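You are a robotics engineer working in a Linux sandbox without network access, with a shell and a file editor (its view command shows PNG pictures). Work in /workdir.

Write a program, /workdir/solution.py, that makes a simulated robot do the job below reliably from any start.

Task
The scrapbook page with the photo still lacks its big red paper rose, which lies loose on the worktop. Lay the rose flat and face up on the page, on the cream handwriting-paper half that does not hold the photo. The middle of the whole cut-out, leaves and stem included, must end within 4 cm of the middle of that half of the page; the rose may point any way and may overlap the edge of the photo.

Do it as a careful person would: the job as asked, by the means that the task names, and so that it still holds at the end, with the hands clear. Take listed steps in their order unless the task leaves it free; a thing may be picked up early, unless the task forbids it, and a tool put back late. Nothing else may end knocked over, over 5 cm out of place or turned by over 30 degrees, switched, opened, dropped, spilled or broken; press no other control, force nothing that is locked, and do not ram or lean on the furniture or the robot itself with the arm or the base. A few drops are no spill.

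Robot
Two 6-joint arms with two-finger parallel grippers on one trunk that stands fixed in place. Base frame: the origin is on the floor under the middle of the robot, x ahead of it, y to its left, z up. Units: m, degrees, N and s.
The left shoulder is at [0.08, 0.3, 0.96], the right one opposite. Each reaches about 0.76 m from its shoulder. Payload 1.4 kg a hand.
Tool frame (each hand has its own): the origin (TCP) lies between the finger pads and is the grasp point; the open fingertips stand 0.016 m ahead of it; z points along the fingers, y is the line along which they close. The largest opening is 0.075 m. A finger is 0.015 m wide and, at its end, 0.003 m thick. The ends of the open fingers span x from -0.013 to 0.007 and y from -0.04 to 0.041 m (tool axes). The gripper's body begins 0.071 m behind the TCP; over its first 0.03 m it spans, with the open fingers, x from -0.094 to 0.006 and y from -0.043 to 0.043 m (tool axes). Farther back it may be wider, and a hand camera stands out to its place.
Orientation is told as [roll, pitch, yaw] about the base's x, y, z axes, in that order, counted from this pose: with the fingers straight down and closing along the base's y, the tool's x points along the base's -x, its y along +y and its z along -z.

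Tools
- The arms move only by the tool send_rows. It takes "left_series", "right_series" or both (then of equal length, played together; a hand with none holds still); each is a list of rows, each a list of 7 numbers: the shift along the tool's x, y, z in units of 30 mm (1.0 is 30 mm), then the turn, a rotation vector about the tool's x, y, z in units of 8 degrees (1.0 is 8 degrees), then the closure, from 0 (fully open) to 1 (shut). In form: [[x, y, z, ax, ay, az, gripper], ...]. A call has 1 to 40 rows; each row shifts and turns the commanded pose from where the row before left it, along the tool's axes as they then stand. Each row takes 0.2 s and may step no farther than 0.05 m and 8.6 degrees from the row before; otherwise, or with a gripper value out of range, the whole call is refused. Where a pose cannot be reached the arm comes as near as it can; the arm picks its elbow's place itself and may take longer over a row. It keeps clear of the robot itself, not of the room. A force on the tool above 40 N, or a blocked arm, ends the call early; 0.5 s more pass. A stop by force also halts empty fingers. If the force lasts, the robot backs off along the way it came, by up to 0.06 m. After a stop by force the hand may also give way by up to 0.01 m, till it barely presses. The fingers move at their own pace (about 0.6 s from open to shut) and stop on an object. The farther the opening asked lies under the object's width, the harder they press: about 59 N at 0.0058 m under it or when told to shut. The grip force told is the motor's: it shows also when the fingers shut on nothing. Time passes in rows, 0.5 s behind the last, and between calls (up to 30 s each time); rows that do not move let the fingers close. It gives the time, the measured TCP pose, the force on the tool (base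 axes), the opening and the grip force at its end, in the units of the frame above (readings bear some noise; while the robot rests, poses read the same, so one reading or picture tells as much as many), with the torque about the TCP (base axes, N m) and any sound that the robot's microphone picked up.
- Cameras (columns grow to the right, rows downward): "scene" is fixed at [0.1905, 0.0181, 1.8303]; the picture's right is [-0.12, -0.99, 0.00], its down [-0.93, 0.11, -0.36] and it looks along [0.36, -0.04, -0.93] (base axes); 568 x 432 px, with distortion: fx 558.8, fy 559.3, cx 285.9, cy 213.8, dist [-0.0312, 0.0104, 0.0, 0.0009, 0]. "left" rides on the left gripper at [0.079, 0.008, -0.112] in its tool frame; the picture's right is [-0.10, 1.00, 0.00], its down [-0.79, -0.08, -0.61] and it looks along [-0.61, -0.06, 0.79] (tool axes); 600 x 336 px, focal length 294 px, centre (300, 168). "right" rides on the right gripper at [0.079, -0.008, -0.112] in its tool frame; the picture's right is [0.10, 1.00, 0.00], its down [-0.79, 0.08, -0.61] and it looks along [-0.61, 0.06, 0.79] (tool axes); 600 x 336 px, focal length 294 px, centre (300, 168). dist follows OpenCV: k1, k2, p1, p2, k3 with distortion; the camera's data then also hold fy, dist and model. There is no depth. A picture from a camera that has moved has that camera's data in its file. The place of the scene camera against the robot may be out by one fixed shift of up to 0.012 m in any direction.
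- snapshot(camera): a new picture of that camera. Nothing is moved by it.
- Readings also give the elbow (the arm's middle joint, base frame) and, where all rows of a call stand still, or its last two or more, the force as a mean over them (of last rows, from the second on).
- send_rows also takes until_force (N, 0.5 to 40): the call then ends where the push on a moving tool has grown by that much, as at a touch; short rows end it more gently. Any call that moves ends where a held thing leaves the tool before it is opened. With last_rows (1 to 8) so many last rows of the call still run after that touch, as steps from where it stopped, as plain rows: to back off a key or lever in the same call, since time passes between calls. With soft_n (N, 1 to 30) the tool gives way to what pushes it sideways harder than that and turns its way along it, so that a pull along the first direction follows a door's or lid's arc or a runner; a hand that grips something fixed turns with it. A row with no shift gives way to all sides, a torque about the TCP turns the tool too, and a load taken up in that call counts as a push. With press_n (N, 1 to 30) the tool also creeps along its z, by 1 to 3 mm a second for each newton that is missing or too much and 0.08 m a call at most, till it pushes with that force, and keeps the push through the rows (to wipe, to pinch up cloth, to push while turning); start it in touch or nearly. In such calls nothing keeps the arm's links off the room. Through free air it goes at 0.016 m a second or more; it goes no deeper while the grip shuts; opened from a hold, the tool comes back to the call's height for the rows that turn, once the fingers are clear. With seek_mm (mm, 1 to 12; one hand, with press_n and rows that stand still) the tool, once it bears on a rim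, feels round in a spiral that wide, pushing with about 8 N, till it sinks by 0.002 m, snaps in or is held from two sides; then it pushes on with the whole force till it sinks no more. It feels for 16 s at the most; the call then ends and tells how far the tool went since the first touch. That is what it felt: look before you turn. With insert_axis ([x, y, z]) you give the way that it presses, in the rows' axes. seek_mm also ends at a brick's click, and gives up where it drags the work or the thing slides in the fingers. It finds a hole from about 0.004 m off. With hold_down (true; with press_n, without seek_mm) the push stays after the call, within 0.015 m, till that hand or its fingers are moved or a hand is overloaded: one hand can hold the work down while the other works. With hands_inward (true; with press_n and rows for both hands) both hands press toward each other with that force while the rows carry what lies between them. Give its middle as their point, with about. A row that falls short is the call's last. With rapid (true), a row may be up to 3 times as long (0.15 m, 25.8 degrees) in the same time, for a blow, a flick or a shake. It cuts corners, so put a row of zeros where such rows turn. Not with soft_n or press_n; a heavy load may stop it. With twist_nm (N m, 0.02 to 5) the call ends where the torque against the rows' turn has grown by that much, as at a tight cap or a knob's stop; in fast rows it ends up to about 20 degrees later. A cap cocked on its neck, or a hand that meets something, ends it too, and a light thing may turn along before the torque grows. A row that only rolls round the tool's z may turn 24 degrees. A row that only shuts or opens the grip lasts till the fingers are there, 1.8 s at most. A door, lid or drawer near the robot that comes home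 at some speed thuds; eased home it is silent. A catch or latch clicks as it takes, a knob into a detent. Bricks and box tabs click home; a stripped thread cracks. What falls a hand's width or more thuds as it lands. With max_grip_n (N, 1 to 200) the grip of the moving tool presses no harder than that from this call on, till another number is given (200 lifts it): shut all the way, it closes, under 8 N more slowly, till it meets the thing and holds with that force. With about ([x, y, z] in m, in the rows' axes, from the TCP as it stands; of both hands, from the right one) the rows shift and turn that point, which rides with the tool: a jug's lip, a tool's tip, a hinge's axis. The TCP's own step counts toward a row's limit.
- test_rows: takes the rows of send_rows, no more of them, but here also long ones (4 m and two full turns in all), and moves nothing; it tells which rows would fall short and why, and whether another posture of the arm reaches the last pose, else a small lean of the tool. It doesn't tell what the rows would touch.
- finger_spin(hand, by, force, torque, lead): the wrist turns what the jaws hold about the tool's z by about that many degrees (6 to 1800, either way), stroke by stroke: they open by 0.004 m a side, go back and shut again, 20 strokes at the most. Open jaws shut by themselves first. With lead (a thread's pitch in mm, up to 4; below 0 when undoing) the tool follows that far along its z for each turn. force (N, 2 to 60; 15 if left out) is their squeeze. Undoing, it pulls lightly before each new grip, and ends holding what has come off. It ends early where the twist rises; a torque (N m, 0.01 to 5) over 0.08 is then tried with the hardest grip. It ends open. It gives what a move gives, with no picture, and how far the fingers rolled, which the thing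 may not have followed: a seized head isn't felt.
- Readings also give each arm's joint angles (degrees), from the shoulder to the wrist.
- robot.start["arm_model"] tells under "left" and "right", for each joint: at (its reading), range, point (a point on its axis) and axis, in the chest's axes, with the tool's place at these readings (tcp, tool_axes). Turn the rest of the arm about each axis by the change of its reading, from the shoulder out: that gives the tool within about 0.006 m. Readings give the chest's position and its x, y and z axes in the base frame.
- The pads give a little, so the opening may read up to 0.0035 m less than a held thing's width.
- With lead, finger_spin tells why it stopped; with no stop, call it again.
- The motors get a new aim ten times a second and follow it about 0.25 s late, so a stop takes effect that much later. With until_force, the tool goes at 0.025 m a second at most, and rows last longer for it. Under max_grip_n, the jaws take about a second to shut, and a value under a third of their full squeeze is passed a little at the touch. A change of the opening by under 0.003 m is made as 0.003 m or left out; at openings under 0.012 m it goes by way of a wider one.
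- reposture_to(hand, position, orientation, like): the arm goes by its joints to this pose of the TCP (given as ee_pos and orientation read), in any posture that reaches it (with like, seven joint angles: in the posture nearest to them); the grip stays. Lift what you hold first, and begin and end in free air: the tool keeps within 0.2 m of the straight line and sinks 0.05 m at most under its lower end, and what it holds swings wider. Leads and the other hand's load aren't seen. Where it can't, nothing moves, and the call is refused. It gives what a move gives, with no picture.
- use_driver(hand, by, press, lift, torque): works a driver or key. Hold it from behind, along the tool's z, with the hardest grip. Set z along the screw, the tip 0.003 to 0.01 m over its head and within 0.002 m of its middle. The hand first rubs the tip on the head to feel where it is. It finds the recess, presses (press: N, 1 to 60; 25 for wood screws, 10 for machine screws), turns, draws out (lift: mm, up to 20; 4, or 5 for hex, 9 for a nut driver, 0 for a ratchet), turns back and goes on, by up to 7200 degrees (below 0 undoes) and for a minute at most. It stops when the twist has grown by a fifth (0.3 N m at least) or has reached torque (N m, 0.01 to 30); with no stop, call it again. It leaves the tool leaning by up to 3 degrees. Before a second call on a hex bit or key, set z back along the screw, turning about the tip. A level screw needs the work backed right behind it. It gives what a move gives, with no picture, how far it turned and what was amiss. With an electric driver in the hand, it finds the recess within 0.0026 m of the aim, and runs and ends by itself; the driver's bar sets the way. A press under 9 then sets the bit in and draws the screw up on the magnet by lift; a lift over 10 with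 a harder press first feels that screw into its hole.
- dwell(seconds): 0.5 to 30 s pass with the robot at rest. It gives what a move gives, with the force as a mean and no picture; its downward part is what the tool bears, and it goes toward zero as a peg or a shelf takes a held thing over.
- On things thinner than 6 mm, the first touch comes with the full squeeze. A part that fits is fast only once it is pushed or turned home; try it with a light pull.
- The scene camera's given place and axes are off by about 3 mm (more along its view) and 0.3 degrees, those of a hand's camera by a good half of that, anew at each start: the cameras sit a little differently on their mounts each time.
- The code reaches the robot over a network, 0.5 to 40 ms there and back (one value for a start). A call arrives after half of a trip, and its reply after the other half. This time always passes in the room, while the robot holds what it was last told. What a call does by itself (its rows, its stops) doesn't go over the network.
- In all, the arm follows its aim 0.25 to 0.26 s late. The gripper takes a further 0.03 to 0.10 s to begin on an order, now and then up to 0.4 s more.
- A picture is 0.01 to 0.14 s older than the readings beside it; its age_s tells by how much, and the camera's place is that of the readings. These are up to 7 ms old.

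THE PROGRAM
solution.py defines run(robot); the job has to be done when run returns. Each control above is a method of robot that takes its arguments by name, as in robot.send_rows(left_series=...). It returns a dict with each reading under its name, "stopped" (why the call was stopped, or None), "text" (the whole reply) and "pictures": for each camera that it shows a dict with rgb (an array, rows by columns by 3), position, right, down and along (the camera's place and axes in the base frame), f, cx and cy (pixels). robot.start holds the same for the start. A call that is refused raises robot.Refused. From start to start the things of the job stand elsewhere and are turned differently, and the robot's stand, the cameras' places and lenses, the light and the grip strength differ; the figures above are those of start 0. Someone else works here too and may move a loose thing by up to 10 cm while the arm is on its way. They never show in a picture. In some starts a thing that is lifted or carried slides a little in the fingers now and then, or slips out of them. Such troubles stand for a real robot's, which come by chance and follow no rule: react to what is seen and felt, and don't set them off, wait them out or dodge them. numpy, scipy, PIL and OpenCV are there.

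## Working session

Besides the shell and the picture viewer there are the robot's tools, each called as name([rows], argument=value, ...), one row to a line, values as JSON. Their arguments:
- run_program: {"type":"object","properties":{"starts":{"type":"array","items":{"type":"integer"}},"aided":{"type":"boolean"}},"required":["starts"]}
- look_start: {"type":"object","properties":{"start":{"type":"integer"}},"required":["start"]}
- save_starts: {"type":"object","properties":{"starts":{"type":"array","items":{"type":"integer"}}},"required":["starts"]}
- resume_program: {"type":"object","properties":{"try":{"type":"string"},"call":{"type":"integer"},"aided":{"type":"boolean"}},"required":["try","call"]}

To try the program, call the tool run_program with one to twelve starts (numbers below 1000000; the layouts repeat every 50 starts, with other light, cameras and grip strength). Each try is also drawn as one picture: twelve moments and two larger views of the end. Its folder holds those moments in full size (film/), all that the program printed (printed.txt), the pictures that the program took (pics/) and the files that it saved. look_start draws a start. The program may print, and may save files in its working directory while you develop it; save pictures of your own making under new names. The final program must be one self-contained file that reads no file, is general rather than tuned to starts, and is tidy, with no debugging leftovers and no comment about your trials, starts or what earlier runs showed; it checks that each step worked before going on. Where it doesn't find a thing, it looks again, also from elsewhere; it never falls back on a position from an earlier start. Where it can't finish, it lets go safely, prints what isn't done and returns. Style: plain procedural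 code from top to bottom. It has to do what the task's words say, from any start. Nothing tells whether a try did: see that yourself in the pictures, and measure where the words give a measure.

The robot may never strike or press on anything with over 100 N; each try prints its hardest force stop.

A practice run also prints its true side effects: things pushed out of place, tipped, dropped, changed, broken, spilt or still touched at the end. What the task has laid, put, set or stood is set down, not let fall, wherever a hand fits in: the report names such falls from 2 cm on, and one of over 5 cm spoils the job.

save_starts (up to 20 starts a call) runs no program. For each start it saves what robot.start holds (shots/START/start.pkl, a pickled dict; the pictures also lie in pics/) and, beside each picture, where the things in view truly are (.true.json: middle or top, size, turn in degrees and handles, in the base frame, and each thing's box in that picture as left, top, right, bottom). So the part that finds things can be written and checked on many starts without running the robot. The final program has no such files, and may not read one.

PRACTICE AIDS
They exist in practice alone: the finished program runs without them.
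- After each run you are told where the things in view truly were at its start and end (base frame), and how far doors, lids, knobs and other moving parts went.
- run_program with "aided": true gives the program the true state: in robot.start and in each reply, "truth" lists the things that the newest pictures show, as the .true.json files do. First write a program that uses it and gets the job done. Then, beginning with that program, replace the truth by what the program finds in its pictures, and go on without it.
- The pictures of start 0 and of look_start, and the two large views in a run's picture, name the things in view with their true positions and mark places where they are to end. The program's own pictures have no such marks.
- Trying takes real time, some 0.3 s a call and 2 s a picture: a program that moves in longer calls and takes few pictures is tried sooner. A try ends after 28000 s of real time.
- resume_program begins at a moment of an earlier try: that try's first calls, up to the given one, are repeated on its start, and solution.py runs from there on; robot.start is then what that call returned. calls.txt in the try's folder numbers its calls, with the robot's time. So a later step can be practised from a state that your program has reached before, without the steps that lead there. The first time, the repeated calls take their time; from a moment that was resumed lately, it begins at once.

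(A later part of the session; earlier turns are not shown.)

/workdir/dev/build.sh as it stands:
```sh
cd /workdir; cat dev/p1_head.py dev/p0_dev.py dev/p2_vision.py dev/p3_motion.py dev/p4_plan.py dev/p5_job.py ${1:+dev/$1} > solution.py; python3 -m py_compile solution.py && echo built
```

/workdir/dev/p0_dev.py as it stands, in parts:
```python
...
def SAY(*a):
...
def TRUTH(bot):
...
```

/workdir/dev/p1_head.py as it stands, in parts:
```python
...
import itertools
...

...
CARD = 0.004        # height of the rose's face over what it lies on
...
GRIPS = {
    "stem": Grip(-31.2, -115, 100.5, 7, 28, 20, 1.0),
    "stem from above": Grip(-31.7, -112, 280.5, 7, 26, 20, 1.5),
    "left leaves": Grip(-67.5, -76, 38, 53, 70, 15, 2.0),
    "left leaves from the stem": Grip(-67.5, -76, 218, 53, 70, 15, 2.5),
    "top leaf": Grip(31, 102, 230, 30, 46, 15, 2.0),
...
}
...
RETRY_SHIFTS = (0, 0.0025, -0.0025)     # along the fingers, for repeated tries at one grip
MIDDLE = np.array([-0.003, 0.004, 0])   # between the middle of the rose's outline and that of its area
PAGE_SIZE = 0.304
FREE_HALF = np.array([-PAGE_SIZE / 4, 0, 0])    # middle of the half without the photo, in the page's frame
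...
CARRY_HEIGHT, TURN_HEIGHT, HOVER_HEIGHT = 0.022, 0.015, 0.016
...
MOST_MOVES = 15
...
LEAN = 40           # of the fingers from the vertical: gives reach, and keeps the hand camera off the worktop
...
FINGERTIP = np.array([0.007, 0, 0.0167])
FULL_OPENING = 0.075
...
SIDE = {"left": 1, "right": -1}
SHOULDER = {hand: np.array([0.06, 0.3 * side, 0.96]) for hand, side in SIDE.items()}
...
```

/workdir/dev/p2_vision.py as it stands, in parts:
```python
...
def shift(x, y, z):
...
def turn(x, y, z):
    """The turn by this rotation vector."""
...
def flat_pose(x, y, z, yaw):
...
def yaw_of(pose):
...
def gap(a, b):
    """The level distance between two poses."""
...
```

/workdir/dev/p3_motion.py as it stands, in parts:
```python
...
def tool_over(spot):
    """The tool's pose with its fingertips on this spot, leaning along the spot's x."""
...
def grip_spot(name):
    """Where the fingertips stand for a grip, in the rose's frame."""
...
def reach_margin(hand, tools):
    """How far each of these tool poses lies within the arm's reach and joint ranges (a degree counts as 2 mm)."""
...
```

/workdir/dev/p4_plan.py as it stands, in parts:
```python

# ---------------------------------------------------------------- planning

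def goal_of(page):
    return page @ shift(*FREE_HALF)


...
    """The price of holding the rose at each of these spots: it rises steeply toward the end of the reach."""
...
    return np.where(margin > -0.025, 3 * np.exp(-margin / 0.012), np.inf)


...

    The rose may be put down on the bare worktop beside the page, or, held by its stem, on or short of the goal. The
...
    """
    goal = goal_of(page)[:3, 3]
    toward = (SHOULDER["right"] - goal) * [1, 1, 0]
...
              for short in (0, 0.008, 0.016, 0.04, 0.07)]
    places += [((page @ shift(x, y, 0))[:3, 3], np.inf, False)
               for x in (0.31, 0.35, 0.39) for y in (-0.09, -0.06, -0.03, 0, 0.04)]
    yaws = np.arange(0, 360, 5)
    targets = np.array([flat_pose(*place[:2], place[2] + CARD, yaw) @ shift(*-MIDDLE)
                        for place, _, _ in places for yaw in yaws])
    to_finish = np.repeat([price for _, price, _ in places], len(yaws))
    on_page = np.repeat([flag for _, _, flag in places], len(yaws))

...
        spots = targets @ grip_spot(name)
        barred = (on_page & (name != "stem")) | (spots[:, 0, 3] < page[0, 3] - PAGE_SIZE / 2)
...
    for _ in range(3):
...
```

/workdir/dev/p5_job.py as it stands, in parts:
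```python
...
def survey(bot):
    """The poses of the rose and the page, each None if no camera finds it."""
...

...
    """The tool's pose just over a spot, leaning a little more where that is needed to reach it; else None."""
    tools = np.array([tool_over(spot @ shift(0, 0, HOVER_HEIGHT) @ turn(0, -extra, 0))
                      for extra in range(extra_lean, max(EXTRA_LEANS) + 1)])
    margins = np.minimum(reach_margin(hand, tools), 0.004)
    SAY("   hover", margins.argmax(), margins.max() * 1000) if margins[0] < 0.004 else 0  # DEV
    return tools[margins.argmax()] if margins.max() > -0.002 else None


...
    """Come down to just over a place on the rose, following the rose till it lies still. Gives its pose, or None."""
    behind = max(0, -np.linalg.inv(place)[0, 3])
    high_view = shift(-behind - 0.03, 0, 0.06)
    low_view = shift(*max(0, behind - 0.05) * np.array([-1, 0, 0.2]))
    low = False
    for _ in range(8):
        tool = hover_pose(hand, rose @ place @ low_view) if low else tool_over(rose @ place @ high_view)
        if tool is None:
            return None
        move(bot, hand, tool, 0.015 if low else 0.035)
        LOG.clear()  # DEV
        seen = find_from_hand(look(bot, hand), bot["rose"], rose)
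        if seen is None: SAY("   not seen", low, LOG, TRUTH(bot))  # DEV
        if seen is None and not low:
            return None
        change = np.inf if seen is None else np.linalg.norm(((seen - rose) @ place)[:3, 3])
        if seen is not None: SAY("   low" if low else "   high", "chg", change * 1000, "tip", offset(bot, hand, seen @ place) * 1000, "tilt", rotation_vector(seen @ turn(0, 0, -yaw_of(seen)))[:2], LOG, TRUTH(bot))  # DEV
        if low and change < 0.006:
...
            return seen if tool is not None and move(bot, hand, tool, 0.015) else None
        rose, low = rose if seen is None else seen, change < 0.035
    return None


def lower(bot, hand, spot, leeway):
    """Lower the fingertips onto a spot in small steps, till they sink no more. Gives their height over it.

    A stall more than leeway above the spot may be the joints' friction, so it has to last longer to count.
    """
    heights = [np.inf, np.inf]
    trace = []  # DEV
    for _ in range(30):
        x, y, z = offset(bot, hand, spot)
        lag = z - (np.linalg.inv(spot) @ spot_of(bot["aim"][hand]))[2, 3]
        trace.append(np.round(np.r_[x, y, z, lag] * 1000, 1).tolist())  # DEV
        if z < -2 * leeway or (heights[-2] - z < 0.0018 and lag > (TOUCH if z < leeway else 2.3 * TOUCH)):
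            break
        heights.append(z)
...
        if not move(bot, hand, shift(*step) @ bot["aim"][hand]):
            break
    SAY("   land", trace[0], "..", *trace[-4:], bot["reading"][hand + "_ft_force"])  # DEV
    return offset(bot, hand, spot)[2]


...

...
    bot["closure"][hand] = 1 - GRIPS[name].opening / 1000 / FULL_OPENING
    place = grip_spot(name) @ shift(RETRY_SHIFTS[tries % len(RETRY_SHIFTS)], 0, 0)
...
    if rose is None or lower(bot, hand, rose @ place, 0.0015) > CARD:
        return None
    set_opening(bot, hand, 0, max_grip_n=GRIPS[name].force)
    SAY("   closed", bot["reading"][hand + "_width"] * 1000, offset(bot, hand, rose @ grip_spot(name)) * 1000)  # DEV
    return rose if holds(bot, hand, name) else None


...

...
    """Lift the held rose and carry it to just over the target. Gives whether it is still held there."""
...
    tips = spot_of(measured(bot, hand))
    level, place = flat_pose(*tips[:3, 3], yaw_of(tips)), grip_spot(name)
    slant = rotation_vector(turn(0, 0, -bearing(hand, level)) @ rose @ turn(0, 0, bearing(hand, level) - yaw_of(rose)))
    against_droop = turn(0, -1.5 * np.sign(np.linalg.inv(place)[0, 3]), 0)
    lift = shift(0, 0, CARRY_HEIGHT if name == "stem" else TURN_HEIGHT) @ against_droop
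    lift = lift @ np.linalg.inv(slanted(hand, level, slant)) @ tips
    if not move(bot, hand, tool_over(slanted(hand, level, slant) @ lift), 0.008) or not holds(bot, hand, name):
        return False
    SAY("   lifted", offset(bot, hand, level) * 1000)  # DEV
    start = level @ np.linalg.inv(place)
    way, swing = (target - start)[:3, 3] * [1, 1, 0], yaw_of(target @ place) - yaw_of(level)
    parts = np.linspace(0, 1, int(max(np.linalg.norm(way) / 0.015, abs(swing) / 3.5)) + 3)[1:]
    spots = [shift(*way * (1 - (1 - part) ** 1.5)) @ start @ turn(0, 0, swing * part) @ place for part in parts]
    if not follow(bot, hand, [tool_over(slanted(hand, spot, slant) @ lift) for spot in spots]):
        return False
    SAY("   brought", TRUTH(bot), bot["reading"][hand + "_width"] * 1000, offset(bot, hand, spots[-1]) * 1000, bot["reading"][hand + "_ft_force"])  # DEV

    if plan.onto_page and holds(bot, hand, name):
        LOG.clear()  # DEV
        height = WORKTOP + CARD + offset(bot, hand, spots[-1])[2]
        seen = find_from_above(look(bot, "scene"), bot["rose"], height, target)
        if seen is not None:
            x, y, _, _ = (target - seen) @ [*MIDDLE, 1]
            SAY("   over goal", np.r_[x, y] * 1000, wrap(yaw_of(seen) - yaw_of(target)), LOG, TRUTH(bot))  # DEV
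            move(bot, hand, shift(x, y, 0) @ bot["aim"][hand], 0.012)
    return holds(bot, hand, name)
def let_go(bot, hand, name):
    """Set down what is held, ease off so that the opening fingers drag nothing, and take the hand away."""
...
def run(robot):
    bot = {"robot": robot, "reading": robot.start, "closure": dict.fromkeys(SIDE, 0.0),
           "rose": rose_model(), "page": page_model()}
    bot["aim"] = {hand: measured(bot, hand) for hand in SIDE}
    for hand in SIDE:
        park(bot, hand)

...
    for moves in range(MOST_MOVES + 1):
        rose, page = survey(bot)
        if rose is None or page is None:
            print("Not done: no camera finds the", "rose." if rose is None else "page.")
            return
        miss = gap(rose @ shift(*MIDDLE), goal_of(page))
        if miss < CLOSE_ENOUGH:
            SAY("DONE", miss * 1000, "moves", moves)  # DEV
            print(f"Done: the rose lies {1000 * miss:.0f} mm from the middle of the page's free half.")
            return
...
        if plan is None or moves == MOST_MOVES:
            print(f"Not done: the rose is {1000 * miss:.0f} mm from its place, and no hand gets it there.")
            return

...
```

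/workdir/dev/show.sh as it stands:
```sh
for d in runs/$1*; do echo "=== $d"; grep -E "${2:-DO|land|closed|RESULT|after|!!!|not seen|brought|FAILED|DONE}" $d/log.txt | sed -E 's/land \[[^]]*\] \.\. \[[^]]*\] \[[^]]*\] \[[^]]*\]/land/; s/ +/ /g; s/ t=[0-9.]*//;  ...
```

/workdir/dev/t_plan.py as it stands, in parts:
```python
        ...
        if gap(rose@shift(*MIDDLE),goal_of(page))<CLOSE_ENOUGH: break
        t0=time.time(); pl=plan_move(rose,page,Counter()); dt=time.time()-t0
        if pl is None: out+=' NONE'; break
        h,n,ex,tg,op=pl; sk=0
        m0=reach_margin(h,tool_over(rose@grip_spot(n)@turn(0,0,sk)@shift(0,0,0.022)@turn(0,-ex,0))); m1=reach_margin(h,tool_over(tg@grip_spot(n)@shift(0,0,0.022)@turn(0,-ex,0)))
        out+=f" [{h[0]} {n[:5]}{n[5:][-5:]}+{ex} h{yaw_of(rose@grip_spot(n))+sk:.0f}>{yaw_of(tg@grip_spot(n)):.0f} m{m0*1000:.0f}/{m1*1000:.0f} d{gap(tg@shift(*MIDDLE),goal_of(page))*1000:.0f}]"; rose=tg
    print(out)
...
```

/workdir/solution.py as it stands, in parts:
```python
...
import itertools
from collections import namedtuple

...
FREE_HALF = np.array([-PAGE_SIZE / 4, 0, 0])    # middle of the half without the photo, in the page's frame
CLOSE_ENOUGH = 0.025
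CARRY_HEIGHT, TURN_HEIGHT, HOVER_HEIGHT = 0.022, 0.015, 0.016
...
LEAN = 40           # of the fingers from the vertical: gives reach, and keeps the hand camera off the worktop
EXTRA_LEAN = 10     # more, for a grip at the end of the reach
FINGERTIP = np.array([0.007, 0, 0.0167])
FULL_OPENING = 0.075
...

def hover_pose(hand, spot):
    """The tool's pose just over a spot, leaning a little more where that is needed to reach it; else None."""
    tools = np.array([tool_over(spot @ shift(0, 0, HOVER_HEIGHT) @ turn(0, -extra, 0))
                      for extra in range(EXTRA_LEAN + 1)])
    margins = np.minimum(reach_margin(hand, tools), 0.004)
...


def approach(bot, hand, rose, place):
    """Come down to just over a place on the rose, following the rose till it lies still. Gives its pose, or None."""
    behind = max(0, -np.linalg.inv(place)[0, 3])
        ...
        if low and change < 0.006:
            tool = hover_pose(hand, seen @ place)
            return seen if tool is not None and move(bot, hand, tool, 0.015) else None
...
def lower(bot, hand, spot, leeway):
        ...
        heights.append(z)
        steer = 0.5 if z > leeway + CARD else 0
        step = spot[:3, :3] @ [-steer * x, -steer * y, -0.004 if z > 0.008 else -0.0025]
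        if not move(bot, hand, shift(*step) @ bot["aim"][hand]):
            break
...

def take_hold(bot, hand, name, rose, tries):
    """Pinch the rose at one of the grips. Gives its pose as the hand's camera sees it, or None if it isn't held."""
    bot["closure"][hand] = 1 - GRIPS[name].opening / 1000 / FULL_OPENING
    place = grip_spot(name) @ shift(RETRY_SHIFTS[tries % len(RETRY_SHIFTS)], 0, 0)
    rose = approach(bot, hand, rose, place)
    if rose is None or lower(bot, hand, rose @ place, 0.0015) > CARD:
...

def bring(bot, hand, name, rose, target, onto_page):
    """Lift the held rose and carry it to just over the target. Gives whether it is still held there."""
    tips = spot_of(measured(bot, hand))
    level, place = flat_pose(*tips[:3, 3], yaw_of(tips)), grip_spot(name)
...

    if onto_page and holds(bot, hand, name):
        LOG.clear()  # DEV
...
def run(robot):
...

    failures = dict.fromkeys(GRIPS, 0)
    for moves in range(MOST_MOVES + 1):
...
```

```bash
cd /workdir; sh dev/show.sh 026 'survey [lr]|DO|closed|!!!|not seen|over goal|FAILED|DONE|hover' 230
```

```text
=== runs/026_start14
survey right [657.1 -211.3 -105. ] None [(0.04, 1.0), (0.79, 0.74), (0.04, 0.7), (0.18, 0.69), (0.11, 0.67), (0.15, 0.67), (0.11, 0.73)] T[0.646, -0.218, 0.903] -107.0 tilt 0
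survey left [657.1 -211.3 -105. ] [613.2 106. -88.2] [(0.19, 0.74), (0.63, 0.84)] T[0.646, -0.218, 0.903] -107.0 tilt 0
DO right stem heading -4.5 to [604.1 171.8] -45.0 True
 closed 6.6 [5.2 0.3 1.9]
survey right None None [(0.07, 0.94), (0.21, 0.83), (0.11, 1.0), (0.15, 1.0), (0.18, 1.0), (-0.01, 0.72), (0.15, 0.82), (0.11, 0.88), (0.14, 0.8), (0.13, 0.84)] T[0.598, 0.151, 0.904] -46.0 tilt 0
survey left [592. 156. -44.4] [613. 105.7 -88. ] [(0.18, 0.9), (0.64, 0.9), (0.2, 0.59), (0.6, 0.67)] T[0.598, 0.151, 0.904] -46.0 tilt 0
DO right stem heading 56.1 to [603.6 171.4] -45.0 True
 closed 6.6 [8.6 -1.8 2.1]
survey right None None [(0.05, 0.94), (0.21, 0.83), (0.14, 1.0), (0.11, 0.99), (0.16, 1.0), (0.0, 0.73), (0.15, 0.82), (0.14, 0.85), (0.1, 0.9), (0.14, 0.74)] T[0.594, 0.148, 0.903] -46.0 tilt 0
survey left [588. 153.6 -44.5] [613.5 108.3 -88.5] [(0.18, 0.89), (0.65, 0.88), (0.21, 0.58), (0.61, 0.66)] T[0.594, 0.148, 0.903] -46.0 tilt 0
DO right stem heading 56.0 to [604.7 174.1] -45.0 True
 closed 7.3 [9.6 -1.3 2.4]
survey right None None [(0.09, 0.95), (0.13, 0.99), (0.13, 0.99), (0.14, 1.0), (0.12, 1.0), (-0.0, 0.71), (0.14, 0.81), (0.09, 0.8), (0.15, 0.86), (0.09, 0.88)] T[0.586, 0.147, 0.904] -44.0 tilt 0
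survey left [580.4 152.9 -42.1] [607.7 106. -87.6] [(0.17, 0.92), (0.64, 0.91), (0.24, 0.54), (0.6, 0.66)] T[0.586, 0.147, 0.904] -44.0 tilt 0
DO right stem heading 58.4 to [597.9 171.7] -45.0 True
 closed 6.9 [8.8 -2.1 2.2]
survey right None None [(0.07, 0.95), (0.21, 0.85), (0.17, 0.85), (0.13, 1.0), (0.15, 0.73), (0.0, 0.73), (0.09, 0.88), (0.11, 0.74), (0.14, 0.86), (0.14, 0.8)] T[0.585, 0.142, 0.904] -45.0 tilt 0
survey left [579.6 147.5 -43. ] [606. 100.2 -88.4] [(0.18, 0.87), (0.66, 0.93), (0.25, 0.54), (0.6, 0.66), (0.6, 0.66), (0.6, 0.66), (0.6, 0.66)] T[0.585, 0.142, 0.904] -45.0 tilt 0
DO right stem heading 57.5 to [603.2 171.2] -45.0 True
 closed 7.0 [8.2 -1.9 2. ]
survey right None None [(0.07, 0.95), (0.22, 0.83), (0.15, 1.0), (0.1, 0.98), (0.12, 0.99), (0.01, 0.73), (0.15, 0.81), (0.15, 0.86), (0.11, 0.87), (0.11, 0.8)] T[0.594, 0.149, 0.904] -45.0 tilt 0
survey left [589.3 154.1 -42.6] [611.4 105.8 -88.4] [(0.16, 0.9), (0.64, 0.88), (0.2, 0.59), (0.6, 0.67)] T[0.594, 0.149, 0.904] -45.0 tilt 0
DO right stem heading 57.9 to [602.5 171.5] -45.0 True
 closed 7.6 [11.2 -0.8 2. ]
survey right None None [(0.06, 0.94), (0.11, 0.99), (0.12, 1.0), (0.14, 1.0), (0.13, 1.0), (0.03, 0.74), (0.09, 0.89), (0.11, 0.79), (0.13, 0.82), (0.1, 0.87)] T[0.591, 0.149, 0.904] -44.0 tilt 0
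survey left [584.8 154. -41.4] [610.3 105.4 -86.8] [(0.18, 0.89), (0.64, 0.88), (0.2, 0.59), (0.61, 0.67)] T[0.591, 0.149, 0.904] -44.0 tilt 0
DO right stem heading 59.1 to [599.3 171. ] -45.0 True
 closed 6.7 [8.7 -2.8 1.7]
survey right None None [(0.07, 0.92), (0.16, 0.87), (0.11, 1.0), (0.16, 0.85), (0.08, 0.98), (0.03, 0.73), (0.2, 0.82), (0.15, 0.86), (0.08, 0.77), (0.14, 0.81)] T[0.592, 0.142, 0.904] -46.0 tilt 0
survey left [586. 148. -43.9] [609.2 98.2 -89.3] [(0.18, 0.91), (0.66, 0.93), (0.24, 0.58), (0.6, 0.66), (0.6, 0.66), (0.6, 0.66), (0.6, 0.66)] T[0.592, 0.142, 0.904] -46.0 tilt 0
DO right stem heading 56.6 to [601.5 164. ] -45.0 True
 closed 7.8 [12.1 -2.3 3.4]
!!! stopped stopped in row 2 (right hand): the held thing left the tool; 
 FAILED 0.0 T[0.595, 0.147, 0.904] -44.0 tilt 0
survey right None None [(0.04, 0.93), (0.19, 0.83), (0.12, 0.99), (0.15, 1.0), (0.16, 1.0), (0.02, 0.73), (0.1, 0.91), (0.12, 0.81), (0.17, 0.81), (0.08, 0.73)] T[0.595, 0.147, 0.904] -44.0 tilt 0
survey left [589.9 154.6 -41.6] [615. 105.8 -87. ] [(0.16, 0.88), (0.65, 0.88), (0.19, 0.58), (0.61, 0.67)] T[0.595, 0.147, 0.904] -44.0 tilt 0
DO right stem heading 58.9 to [604.3 171.4] -45.0 True
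 closed 7.3 [12.6 -1.6 1.9]
survey right None None [(0.07, 0.95), (0.17, 0.85), (0.09, 0.99), (0.15, 1.0), (0.16, 1.0), (0.02, 0.74), (0.1, 0.9), (0.11, 0.81), (0.14, 0.85), (0.13, 0.75)] T[0.593, 0.145, 0.904] -44.0 tilt 0
survey left [587.6 151.6 -41.5] [612.8 102.8 -86.9] [(0.14, 0.85), (0.65, 0.88), (0.2, 0.6), (0.61, 0.67)] T[0.593, 0.145, 0.904] -44.0 tilt 0
DO right stem heading 59.0 to [602. 168.5] -45.0 True
 closed 6.7 [10.6 -1.1 1.4]
survey right None None [(0.06, 0.95), (0.18, 0.83), (0.12, 0.87), (0.21, 0.89), (0.09, 0.98), (0.01, 0.74), (0.11, 0.8), (0.11, 0.88), (0.1, 0.77), (0.15, 0.86)] T[0.591, 0.138, 0.904] -46.0 tilt 0
survey left [586.5 143.9 -43.4] [610.8 95.5 -88.7] [(0.18, 0.91), (0.65, 0.93), (0.2, 0.57), (0.6, 0.66), (0.6, 0.66), (0.6, 0.66), (0.59, 0.65)] T[0.591, 0.138, 0.904] -46.0 tilt 0
DO right stem heading 57.1 to [608. 166.6] -50.0 True
 closed 7.3 [10.7 -2.1 2. ]
survey right None None [(0.06, 0.95), (0.18, 0.87), (0.19, 0.87), (0.11, 0.86), (0.18, 0.87), (0.01, 0.74), (0.2, 0.8), (0.19, 0.74), (0.14, 0.74), (0.11, 0.8)] T[0.603, 0.139, 0.904] -52.0 tilt 0
survey left [598.2 146.1 -49.4] [614.6 93.9 -95. ] [(0.17, 0.9), (0.66, 0.94), (0.25, 0.58), (0.59, 0.65), (0.59, 0.65), (0.59, 0.65), (0.31, 0.61)] T[0.603, 0.139, 0.904] -52.0 tilt 0
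DO right stem heading 51.1 to [614. 159.6] -50.0 True
 closed 6.9 [9. -3. 2.2]
survey right None None [(0.07, 0.95), (0.13, 0.89), (0.12, 0.81), (0.18, 0.89), (0.14, 0.88), (0.01, 0.74), (0.17, 0.8), (0.14, 0.74), (0.13, 0.86), (0.12, 0.75)] T[0.603, 0.133, 0.904] -51.0 tilt 0
survey left [599. 140.1 -48.4] [615.8 88. -94.1] [(0.16, 0.92), (0.66, 0.96), (0.17, 0.6), (0.59, 0.65), (0.59, 0.65), (0.59, 0.65), (0.59, 0.65)] T[0.603, 0.133, 0.904] -51.0 tilt 0
DO right stem heading 52.1 to [613.9 153.8] -50.0 True
 closed 7.0 [11.3 -2.4 2.1]
survey right None None [(0.05, 0.95), (0.21, 0.9), (0.1, 0.83), (0.18, 0.81), (0.2, 0.9), (0.02, 0.74), (0.16, 0.81), (0.15, 0.74), (0.12, 0.87), (0.13, 0.76)] T[0.603, 0.128, 0.904] -50.0 tilt 0
survey left [599.3 135.2 -47.6] [616.9 83.4 -93.3] [(0.18, 0.94), (0.66, 0.98), (0.16, 0.59), (0.6, 0.64), (0.6, 0.64), (0.6, 0.64), (0.6, 0.64)] T[0.603, 0.128, 0.904] -50.0 tilt 0
DO right stem heading 52.9 to [614. 149.4] -50.0 True
 closed 7.6 [11.5 -1.9 3. ]
!!! stopped stopped in row 6 (right hand): the held thing left the tool; 
 FAILED 0.0 T[0.606, 0.13, 0.904] -50.0 tilt 0
survey right None None [(0.06, 0.94), (0.19, 0.88), (0.13, 0.81), (0.13, 0.81), (0.21, 0.9), (0.0, 0.72), (0.17, 0.81), (0.15, 0.76), (0.1, 0.78), (0.13, 0.89)] T[0.606, 0.13, 0.904] -50.0 tilt 0
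survey left [601.9 137.3 -47.4] [619.9 85.6 -93. ] [(0.19, 0.93), (0.66, 0.97), (0.18, 0.6), (0.6, 0.64)] T[0.606, 0.13, 0.904] -50.0 tilt 0
DO right stem heading 53.1 to [616.6 151.6] -50.0 True
 closed 6.7 [5.4 -1.1 2.7]
survey right None None [(0.06, 0.94), (0.19, 0.84), (0.23, 0.88), (0.12, 0.83), (0.18, 0.81), (-0.03, 0.71), (0.21, 0.85), (0.18, 0.81), (0.26, 0.79), (0.15, 0.74)] T[0.603, 0.125, 0.904] -51.0 tilt 0
survey left [598.8 131. -48.7] [615.5 78.8 -94.4] [(0.16, 0.95), (0.65, 1.0), (0.17, 0.59), (0.59, 0.65), (0.59, 0.65), (0.59, 0.65), (0.59, 0.65)] T[0.603, 0.125, 0.904] -51.0 tilt 0
=== runs/026_start29
survey right [625. -373.4 -37.7] None [(0.08, 1.0), (0.83, 0.93), (-0.01, 0.53), (0.18, 0.83), (0.24, 0.82), (0.2, 0.83), (0.25, 0.82)] T[0.624, -0.369, 0.903] -37.0 tilt 0
survey left [625. -373.4 -37.7] [611.7 61.1 -88.7] [(0.11, 0.79), (0.65, 0.86)] T[0.624, -0.369, 0.903] -37.0 tilt 0
DO right left leaves heading 0.3 to [617.7 -333. ] -70.0 False
 closed 53.4 [2.1 0.4 -0.6]
survey right [616.7 -342.7 -71.8] None [(0.03, 0.99), (0.82, 0.9), (0.01, 0.54), (0.18, 0.83), (0.24, 0.82), (0.2, 0.83), (0.25, 0.81)] T[0.616, -0.339, 0.903] -71.0 tilt 0
survey left [616.7 -342.7 -71.8] [611.7 61.7 -88.8] [(0.11, 0.8), (0.65, 0.86)] T[0.616, -0.339, 0.903] -71.0 tilt 0
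DO right stem heading 28.7 to [609. 132.8] -50.0 True
 closed 6.3 [2.1 0.8 0.8]
survey right None None [(0.05, 0.93), (0.14, 0.99), (0.2, 0.83), (0.3, 0.78), (0.3, 0.78), (0.02, 0.73), (0.22, 0.89), (0.26, 0.88), (0.23, 0.88), (0.28, 0.73)] T[0.613, 0.122, 0.903] -51.0 tilt 0
survey left [604. 133.1 -49.5] [611.3 61.3 -88.7] [(0.12, 0.94), (0.66, 0.98), (0.11, 0.58), (0.61, 0.66)] T[0.613, 0.122, 0.903] -51.0 tilt 0
DONE 4.6 moves 2
=== runs/026_start7
survey right [460.7 -373.8 -113.3] [534.2 -61.6 -92.8] [(0.08, 1.0), (0.75, 0.43), (0.08, 0.62), (0.46, 0.6), (0.25, 0.69), (0.25, 0.71), (0.27, 0.78)] T[0.471, -0.377, 0.903] -110.0 tilt 0
DO right stem heading -12.8 to [534.8 10.4] -75.0 True
 closed 6.6 [3.1 0.5 0.6]
survey right None None [(0.1, 0.96), (0.14, 1.0), (0.16, 0.98), (0.15, 1.0), (0.12, 0.99), (0.1, 0.68), (0.09, 0.85), (0.27, 0.67), (0.17, 0.86), (0.27, 0.67)] T[0.528, 0.019, 0.903] -72.0 tilt 0
survey left [544.6 10.1 -73.2] [537.3 -9.4 -91.1] [(0.09, 0.97), (0.65, 0.8), (0.08, 0.54), (0.65, 0.57)] T[0.528, 0.019, 0.903] -72.0 tilt 0
DO right stem heading 27.3 to [537.2 61.9] -55.0 True
 closed 6.4 [3.3 0.3 -0.6]
survey right None None [(0.08, 0.96), (0.16, 1.0), (0.13, 0.99), (0.11, 0.93), (0.15, 1.0), (0.08, 0.68), (0.25, 0.7), (0.26, 0.68), (0.23, 0.86), (0.3, 0.65)] T[0.536, 0.072, 0.903] -52.0 tilt 0
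survey left [553.8 62.8 -53.2] [533.9 -5.3 -92.1] [(0.1, 0.98), (0.67, 0.94), (0.08, 0.49), (0.67, 0.54)] T[0.536, 0.072, 0.903] -52.0 tilt 0
DONE 18.8 moves 2
```

```bash
cd /workdir; export OMP_NUM_THREADS=1; python3 - <<'E'
def sub(f,a,b):
    s=open(f).read(); assert s.count(a)==1,(f,a,s.count(a)); open(f,'w').write(s.replace(a,b))
open('dev/p4_plan.py','w').write('''

# ---------------------------------------------------------------- planning

def goal_of(page):
    return page @ shift(*FREE_HALF)


def strain(hand, spots, extra_lean):
    """The price of holding the rose at each of these spots: it rises steeply toward the end of the reach."""
    margin = reach_margin(hand, spots @ tool_over(shift(0, 0, CARRY_HEIGHT) @ turn(0, -extra_lean, 0)))
    return np.where(margin > -0.025, 3 * np.exp(-margin / 0.012), np.inf)


def plan_move(rose, page, tries):
    """The first of the cheapest series of moves that ends with the rose on the goal; None if there is none.

    The rose may be put down on the bare worktop beside the page, or, held by its stem, on or short of the goal. The
    fingers stay behind the line of the page's near edge, where the worktop is sure to be. A grip gets dearer with
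    each try, so that one that doesn't help gives way to another.
    """
    goal = goal_of(page)[:3, 3]
    toward = (SHOULDER["right"] - goal) * [1, 1, 0]
    places = [(goal + short * toward / np.linalg.norm(toward), (short / 0.01) ** 2 if short < 0.02 else np.inf, True)
              for short in (0, 0.008, 0.016, 0.04, 0.07)]
    places += [((page @ shift(x, y, 0))[:3, 3], np.inf, False)
               for x in (0.31, 0.35, 0.39) for y in (-0.09, -0.06, -0.03, 0, 0.04)]
    yaws = np.arange(0, 360, 5)
    targets = np.array([flat_pose(*place[:2], place[2] + CARD, yaw) @ shift(*-MIDDLE)
                        for place, _, _ in places for yaw in yaws])
    to_finish = np.repeat([price for _, price, _ in places], len(yaws))
    on_page = np.repeat([flag for _, _, flag in places], len(yaws))

    ways = list(itertools.product(SIDE, GRIPS, EXTRA_LEANS))
    prices, strains, first_strains = [], [], []
    for hand, name, extra_lean in ways:
        spots = targets @ grip_spot(name)
        barred = (on_page & (name != "stem")) | (spots[:, 0, 3] < page[0, 3] - PAGE_SIZE / 2)
        prices.append([GRIPS[name].price + EXTRA_LEANS[extra_lean] + tries[hand, name]])
        strains.append(np.where(barred, np.inf, strain(hand, spots, extra_lean)))
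        first_strains.append([strain(hand, rose @ grip_spot(name), extra_lean) * (1 + tries[hand, name])])
    prices, strains = np.array(prices), np.array(strains)
    for _ in range(3):
        onward = np.min(strains + to_finish, axis=1, keepdims=True)
        to_finish = np.minimum(to_finish, np.min(strains + prices + onward, axis=0))
    totals = np.array(first_strains) + prices + strains + to_finish
    way, choice = np.unravel_index(totals.argmin(), totals.shape)
    return Plan(*ways[way], targets[choice], on_page[choice]) if np.isfinite(totals.min()) else None
''')
sub('dev/p1_head.py','EXTRA_LEAN = 10     # more, for a grip at the end of the reach\n','EXTRA_LEANS = {0: 0, 5: 0.6, 10: 5.0}   # more lean for the end of the reach, and its price in a plan\n')
sub('dev/p1_head.py','RETRY_SHIFTS = ','Plan = namedtuple("Plan", "hand grip extra_lean target onto_page")\nRETRY_SHIFTS = ')
sub('dev/p1_head.py','CLOSE_ENOUGH = 0.025','CLOSE_ENOUGH = 0.03')
sub('dev/p1_head.py','from collections import namedtuple','from collections import Counter, namedtuple')
f='dev/p5_job.py'
sub(f,'def hover_pose(hand, spot):','def hover_pose(hand, spot, extra_lean=0):')
sub(f,'range(EXTRA_LEAN + 1)','range(extra_lean, max(EXTRA_LEANS) + 1)')
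sub(f,'def approach(bot, hand, rose, place):','def approach(bot, hand, rose, place, extra_lean):')
sub(f,'tool = hover_pose(hand, seen @ place)','tool = hover_pose(hand, seen @ place, extra_lean)')
sub(f,'''        steer = 0.5 if z > leeway + CARD else 0
        step = spot[:3, :3] @ [-steer * x, -steer * y, -0.004 if z > 0.008 else -0.0025]
''','''        step = spot[:3, :3] @ [-x / 2, -y / 2, -0.004 if z > 0.008 else -0.0025]
''')
sub(f,'''def take_hold(bot, hand, name, rose, tries):
    """Pinch the rose at one of the grips. Gives its pose as the hand's camera sees it, or None if it isn't held."""
''','''def take_hold(bot, plan, rose, tries):
    """Pinch the rose at the planned grip. Gives its pose as the hand's camera sees it, or None if it isn't held."""
    hand, name = plan.hand, plan.grip
''')
sub(f,'rose = approach(bot, hand, rose, place)','rose = approach(bot, hand, rose, place, plan.extra_lean)')
sub(f,'''def bring(bot, hand, name, rose, target, onto_page):
    """Lift the held rose and carry it to just over the target. Gives whether it is still held there."""
''','''def bring(bot, plan, rose):
    """Lift the held rose and carry it to just over the target. Gives whether it is still held there."""
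    hand, name, target = plan.hand, plan.grip, plan.target
''')
sub(f,'    if onto_page and holds','    if plan.onto_page and holds')
s=open(f).read()
s=s[:s.index('    failures = dict.fromkeys(GRIPS, 0)')]+'''    tries = Counter()
    for moves in range(MOST_MOVES + 1):
        rose, page = survey(bot)
        if rose is None or page is None:
            print("Not done: no camera finds the", "rose." if rose is None else "page.")
            return
        miss = gap(rose @ shift(*MIDDLE), goal_of(page))
        if miss < CLOSE_ENOUGH:
            SAY("DONE", miss * 1000, "moves", moves)  # DEV
            print(f"Done: the rose lies {1000 * miss:.0f} mm from the middle of the page's free half.")
            return
        plan = plan_move(rose, page, tries)
        if plan is None or moves == MOST_MOVES:
            print(f"Not done: the rose is {1000 * miss:.0f} mm from its place, and no hand gets it there.")
            return

        SAY("DO", *plan[:3], "heading", yaw_of(rose @ grip_spot(plan.grip)), "to", plan.target[:2, 3] * 1000, yaw_of(plan.target), plan.onto_page)  # DEV
        rose = take_hold(bot, plan, rose, tries[plan.hand, plan.grip])
        if rose is None or not bring(bot, plan, rose):
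            print(f"The {plan.hand} hand missed or lost the rose ({plan.grip}); looking again.")
            SAY("   FAILED", bot["reading"][plan.hand + "_width"] * 1000, TRUTH(bot))  # DEV
        let_go(bot, plan.hand, plan.grip)
        tries[plan.hand, plan.grip] += 1
'''
open(f,'w').write(s)
s=open('dev/t_plan.py').read()
s=s.replace('dict.fromkeys(GRIPS,0)','Counter()').replace('h,n,tg,op=pl','h,n,ex,tg,op=pl').replace('shift(0,0,0.025)))','shift(0,0,0.022)@turn(0,-ex,0)))').replace('{n[5:][-5:]}','{n[5:][-5:]}+{ex}')
open('dev/t_plan.py','w').write(s)
E
python3 dev/t_plan.py; sh dev/build.sh
```

```text
0 [0.621, -0.231] -83.0 [0.57, 0.1]: [r stem+0 h18>55 m108/44 d0]
1 [0.566, -0.35] 95.0 [0.57, 0.05]: [r top leaf+0 h-35>70 m96/30 d396] [l stem+0 h-60>-35 m25/117 d0]
2 [0.539, -0.241] -16.0 [0.57, 0.1]: [r left eaves+0 h22>-27 m85/116 d468] [r stem+0 h36>55 m111/44 d0]
3 [0.5, -0.385] 81.0 [0.57, 0.05]: [r left  stem+0 h-61>73 m52/71 d435] [r stem+0 h-44>50 m73/74 d0]
4 [0.503, -0.264] 117.0 [0.52, 0.05]: [r top leaf+0 h-13>65 m61/47 d396] [l stem+0 h-64>-44 m48/108 d0]
5 [0.564, -0.319] 33.0 [0.57, 0.05]: [r stem above+0 h-47>-75 m46/77 d435] [r left eaves+0 h43>-32 m84/117 d468] [r stem+0 h31>50 m111/74 d0]
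6 [0.553, -0.363] 109.0 [0.57, 0.05]: [r top leaf+0 h-21>70 m81/30 d396] [l stem+0 h-60>-35 m25/117 d0]
7 [0.471, -0.377] -110.0 [0.52, 0.0]: [r stem+0 h-9>41 m50/126 d0]
8 [0.559, -0.33] -84.0 [0.57, 0.05]: [r stem+0 h17>50 m79/74 d0]
9 [0.52, -0.291] 140.0 [0.52, 0.05]: [r top leaf+0 h10>65 m75/47 d396] [l stem+0 h-64>-44 m48/108 d0]
10 [0.577, -0.32] 167.0 [0.62, 0.05]: [r left  stem+5 h25>73 m37/64 d435] [r stem+0 h-44>50 m71/38 d0]
11 [0.517, -0.339] 178.0 [0.52, 0.0]: [r top leaf+0 h48>65 m56/30 d396] [r stem+0 h-64>41 m31/126 d0]
12 [0.532, -0.296] -50.0 [0.52, 0.05]: [r stem+0 h51>55 m82/107 d0]
13 [0.53, -0.187] 109.0 [0.57, 0.1]: [r top leaf+0 h-21>70 m90/47 d396] [l stem+0 h-60>-35 m56/116 d0]
14 [0.646, -0.218] -107.0 [0.62, 0.1]: [r stem+5 h-6>50 m121/31 d0]
15 [0.639, -0.254] -89.0 [0.62, 0.0]: [r stem+0 h12>46 m118/65 d0]
16 [0.504, -0.274] 34.0 [0.52, 0.05]: [r stem above+0 h-46>105 m101/20 d396] [l stem+0 h-75>-44 m25/108 d0]
17 [0.536, -0.411] 171.0 [0.57, 0.0]: [r left  stem+0 h29>73 m43/69 d396] [r stem+0 h-44>50 m76/101 d0]
18 [0.59, -0.318] 83.0 [0.62, 0.05]: [r top leaf+0 h-47>70 m91/15 d396] [l stem+5 h-60>-30 m13/123 d0]
19 [0.593, -0.26] -25.0 [0.62, 0.1]: [r stem+5 h76>50 m9/31 d0]
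20 [0.6, -0.356] -116.0 [0.57, 0.0]: [r stem+0 h-16>50 m112/101 d0]
21 [0.528, -0.372] -95.0 [0.57, 0.05]: [r stem+0 h6>50 m66/74 d0]
22 [0.58, -0.26] 52.0 [0.57, 0.1]: [r stem above+0 h-28>-94 m24/13 d396] [r stem+0 h86>55 m20/44 d0]
23 [0.515, -0.294] 130.0 [0.57, 0.05]: [r left  stem+0 h-12>73 m63/71 d435] [r stem+0 h-44>50 m73/74 d0]
24 [0.527, -0.261] 76.0 [0.57, 0.1]: [r top leaf+0 h-54>70 m60/47 d396] [l stem+0 h-60>-35 m56/116 d0]
25 [0.526, -0.213] -153.0 [0.47, 0.15]: [l stem+0 h-52>-44 m30/94 d0]
26 [0.558, -0.329] 168.0 [0.62, 0.05]: [r left  stem+0 h26>73 m33/54 d435] [r stem+0 h-44>50 m71/38 d0]
27 [0.522, -0.312] -105.0 [0.57, 0.05]: [r stem+0 h-5>50 m69/74 d0]
28 [0.586, -0.258] 131.0 [0.62, 0.1]: [r top leaf+0 h1>70 m96/35 d396] [l stem+0 h-60>-25 m19/123 d0]
29 [0.624, -0.369] -37.0 [0.62, 0.05]: [r left eaves+0 h1>-27 m121/110 d386] [r stem+0 h36>50 m115/38 d0]
30 [0.588, -0.304] 108.0 [0.62, 0.05]: [r top leaf+0 h-22>70 m98/15 d396] [l stem+5 h-60>-30 m13/123 d0]
31 [0.634, -0.413] 24.0 [0.62, 0.0]: [r stem above+10 h-56>-75 m9/85 d396] [r left eaves+0 h43>-32 m81/111 d386] [r stem+0 h31>46 m115/65 d0]
32 [0.615, -0.282] 63.0 [0.57, 0.05]: [r top leaf+0 h-67>70 m9/30 d396] [l stem+0 h-60>-35 m25/117 d0]
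33 [0.514, -0.351] -9.0 [0.57, 0.05]: [r left eaves+0 h29>-32 m101/117 d468] [r stem+0 h31>50 m111/74 d0]
34 [0.53, -0.32] 146.0 [0.57, 0.05]: [r left  stem+0 h4>73 m55/71 d435] [r stem+0 h-44>50 m73/74 d0]
35 [0.522, -0.287] 89.0 [0.57, 0.0]: [r left  stem+0 h-53>73 m37/69 d396] [r stem+0 h-44>50 m76/101 d0]
36 [0.465, -0.23] 38.0 [0.52, 0.1]: [r stem above+0 h-42>100 m110/38 d396] [l stem+0 h-80>-44 m39/104 d0]
37 [0.618, -0.366] 37.0 [0.62, 0.05]: [r stem above+5 h-42>-75 m10/74 d435] [r left eaves+0 h43>-27 m84/110 d386] [r stem+0 h36>50 m115/38 d0]
38 [0.62, -0.298] -114.0 [0.57, 0.05]: [r stem+0 h-14>50 m122/74 d0]
39 [0.525, -0.302] -141.0 [0.57, 0.05]: [r stem+0 h-40>50 m83/74 d0]
0.05344843864440918
built
```

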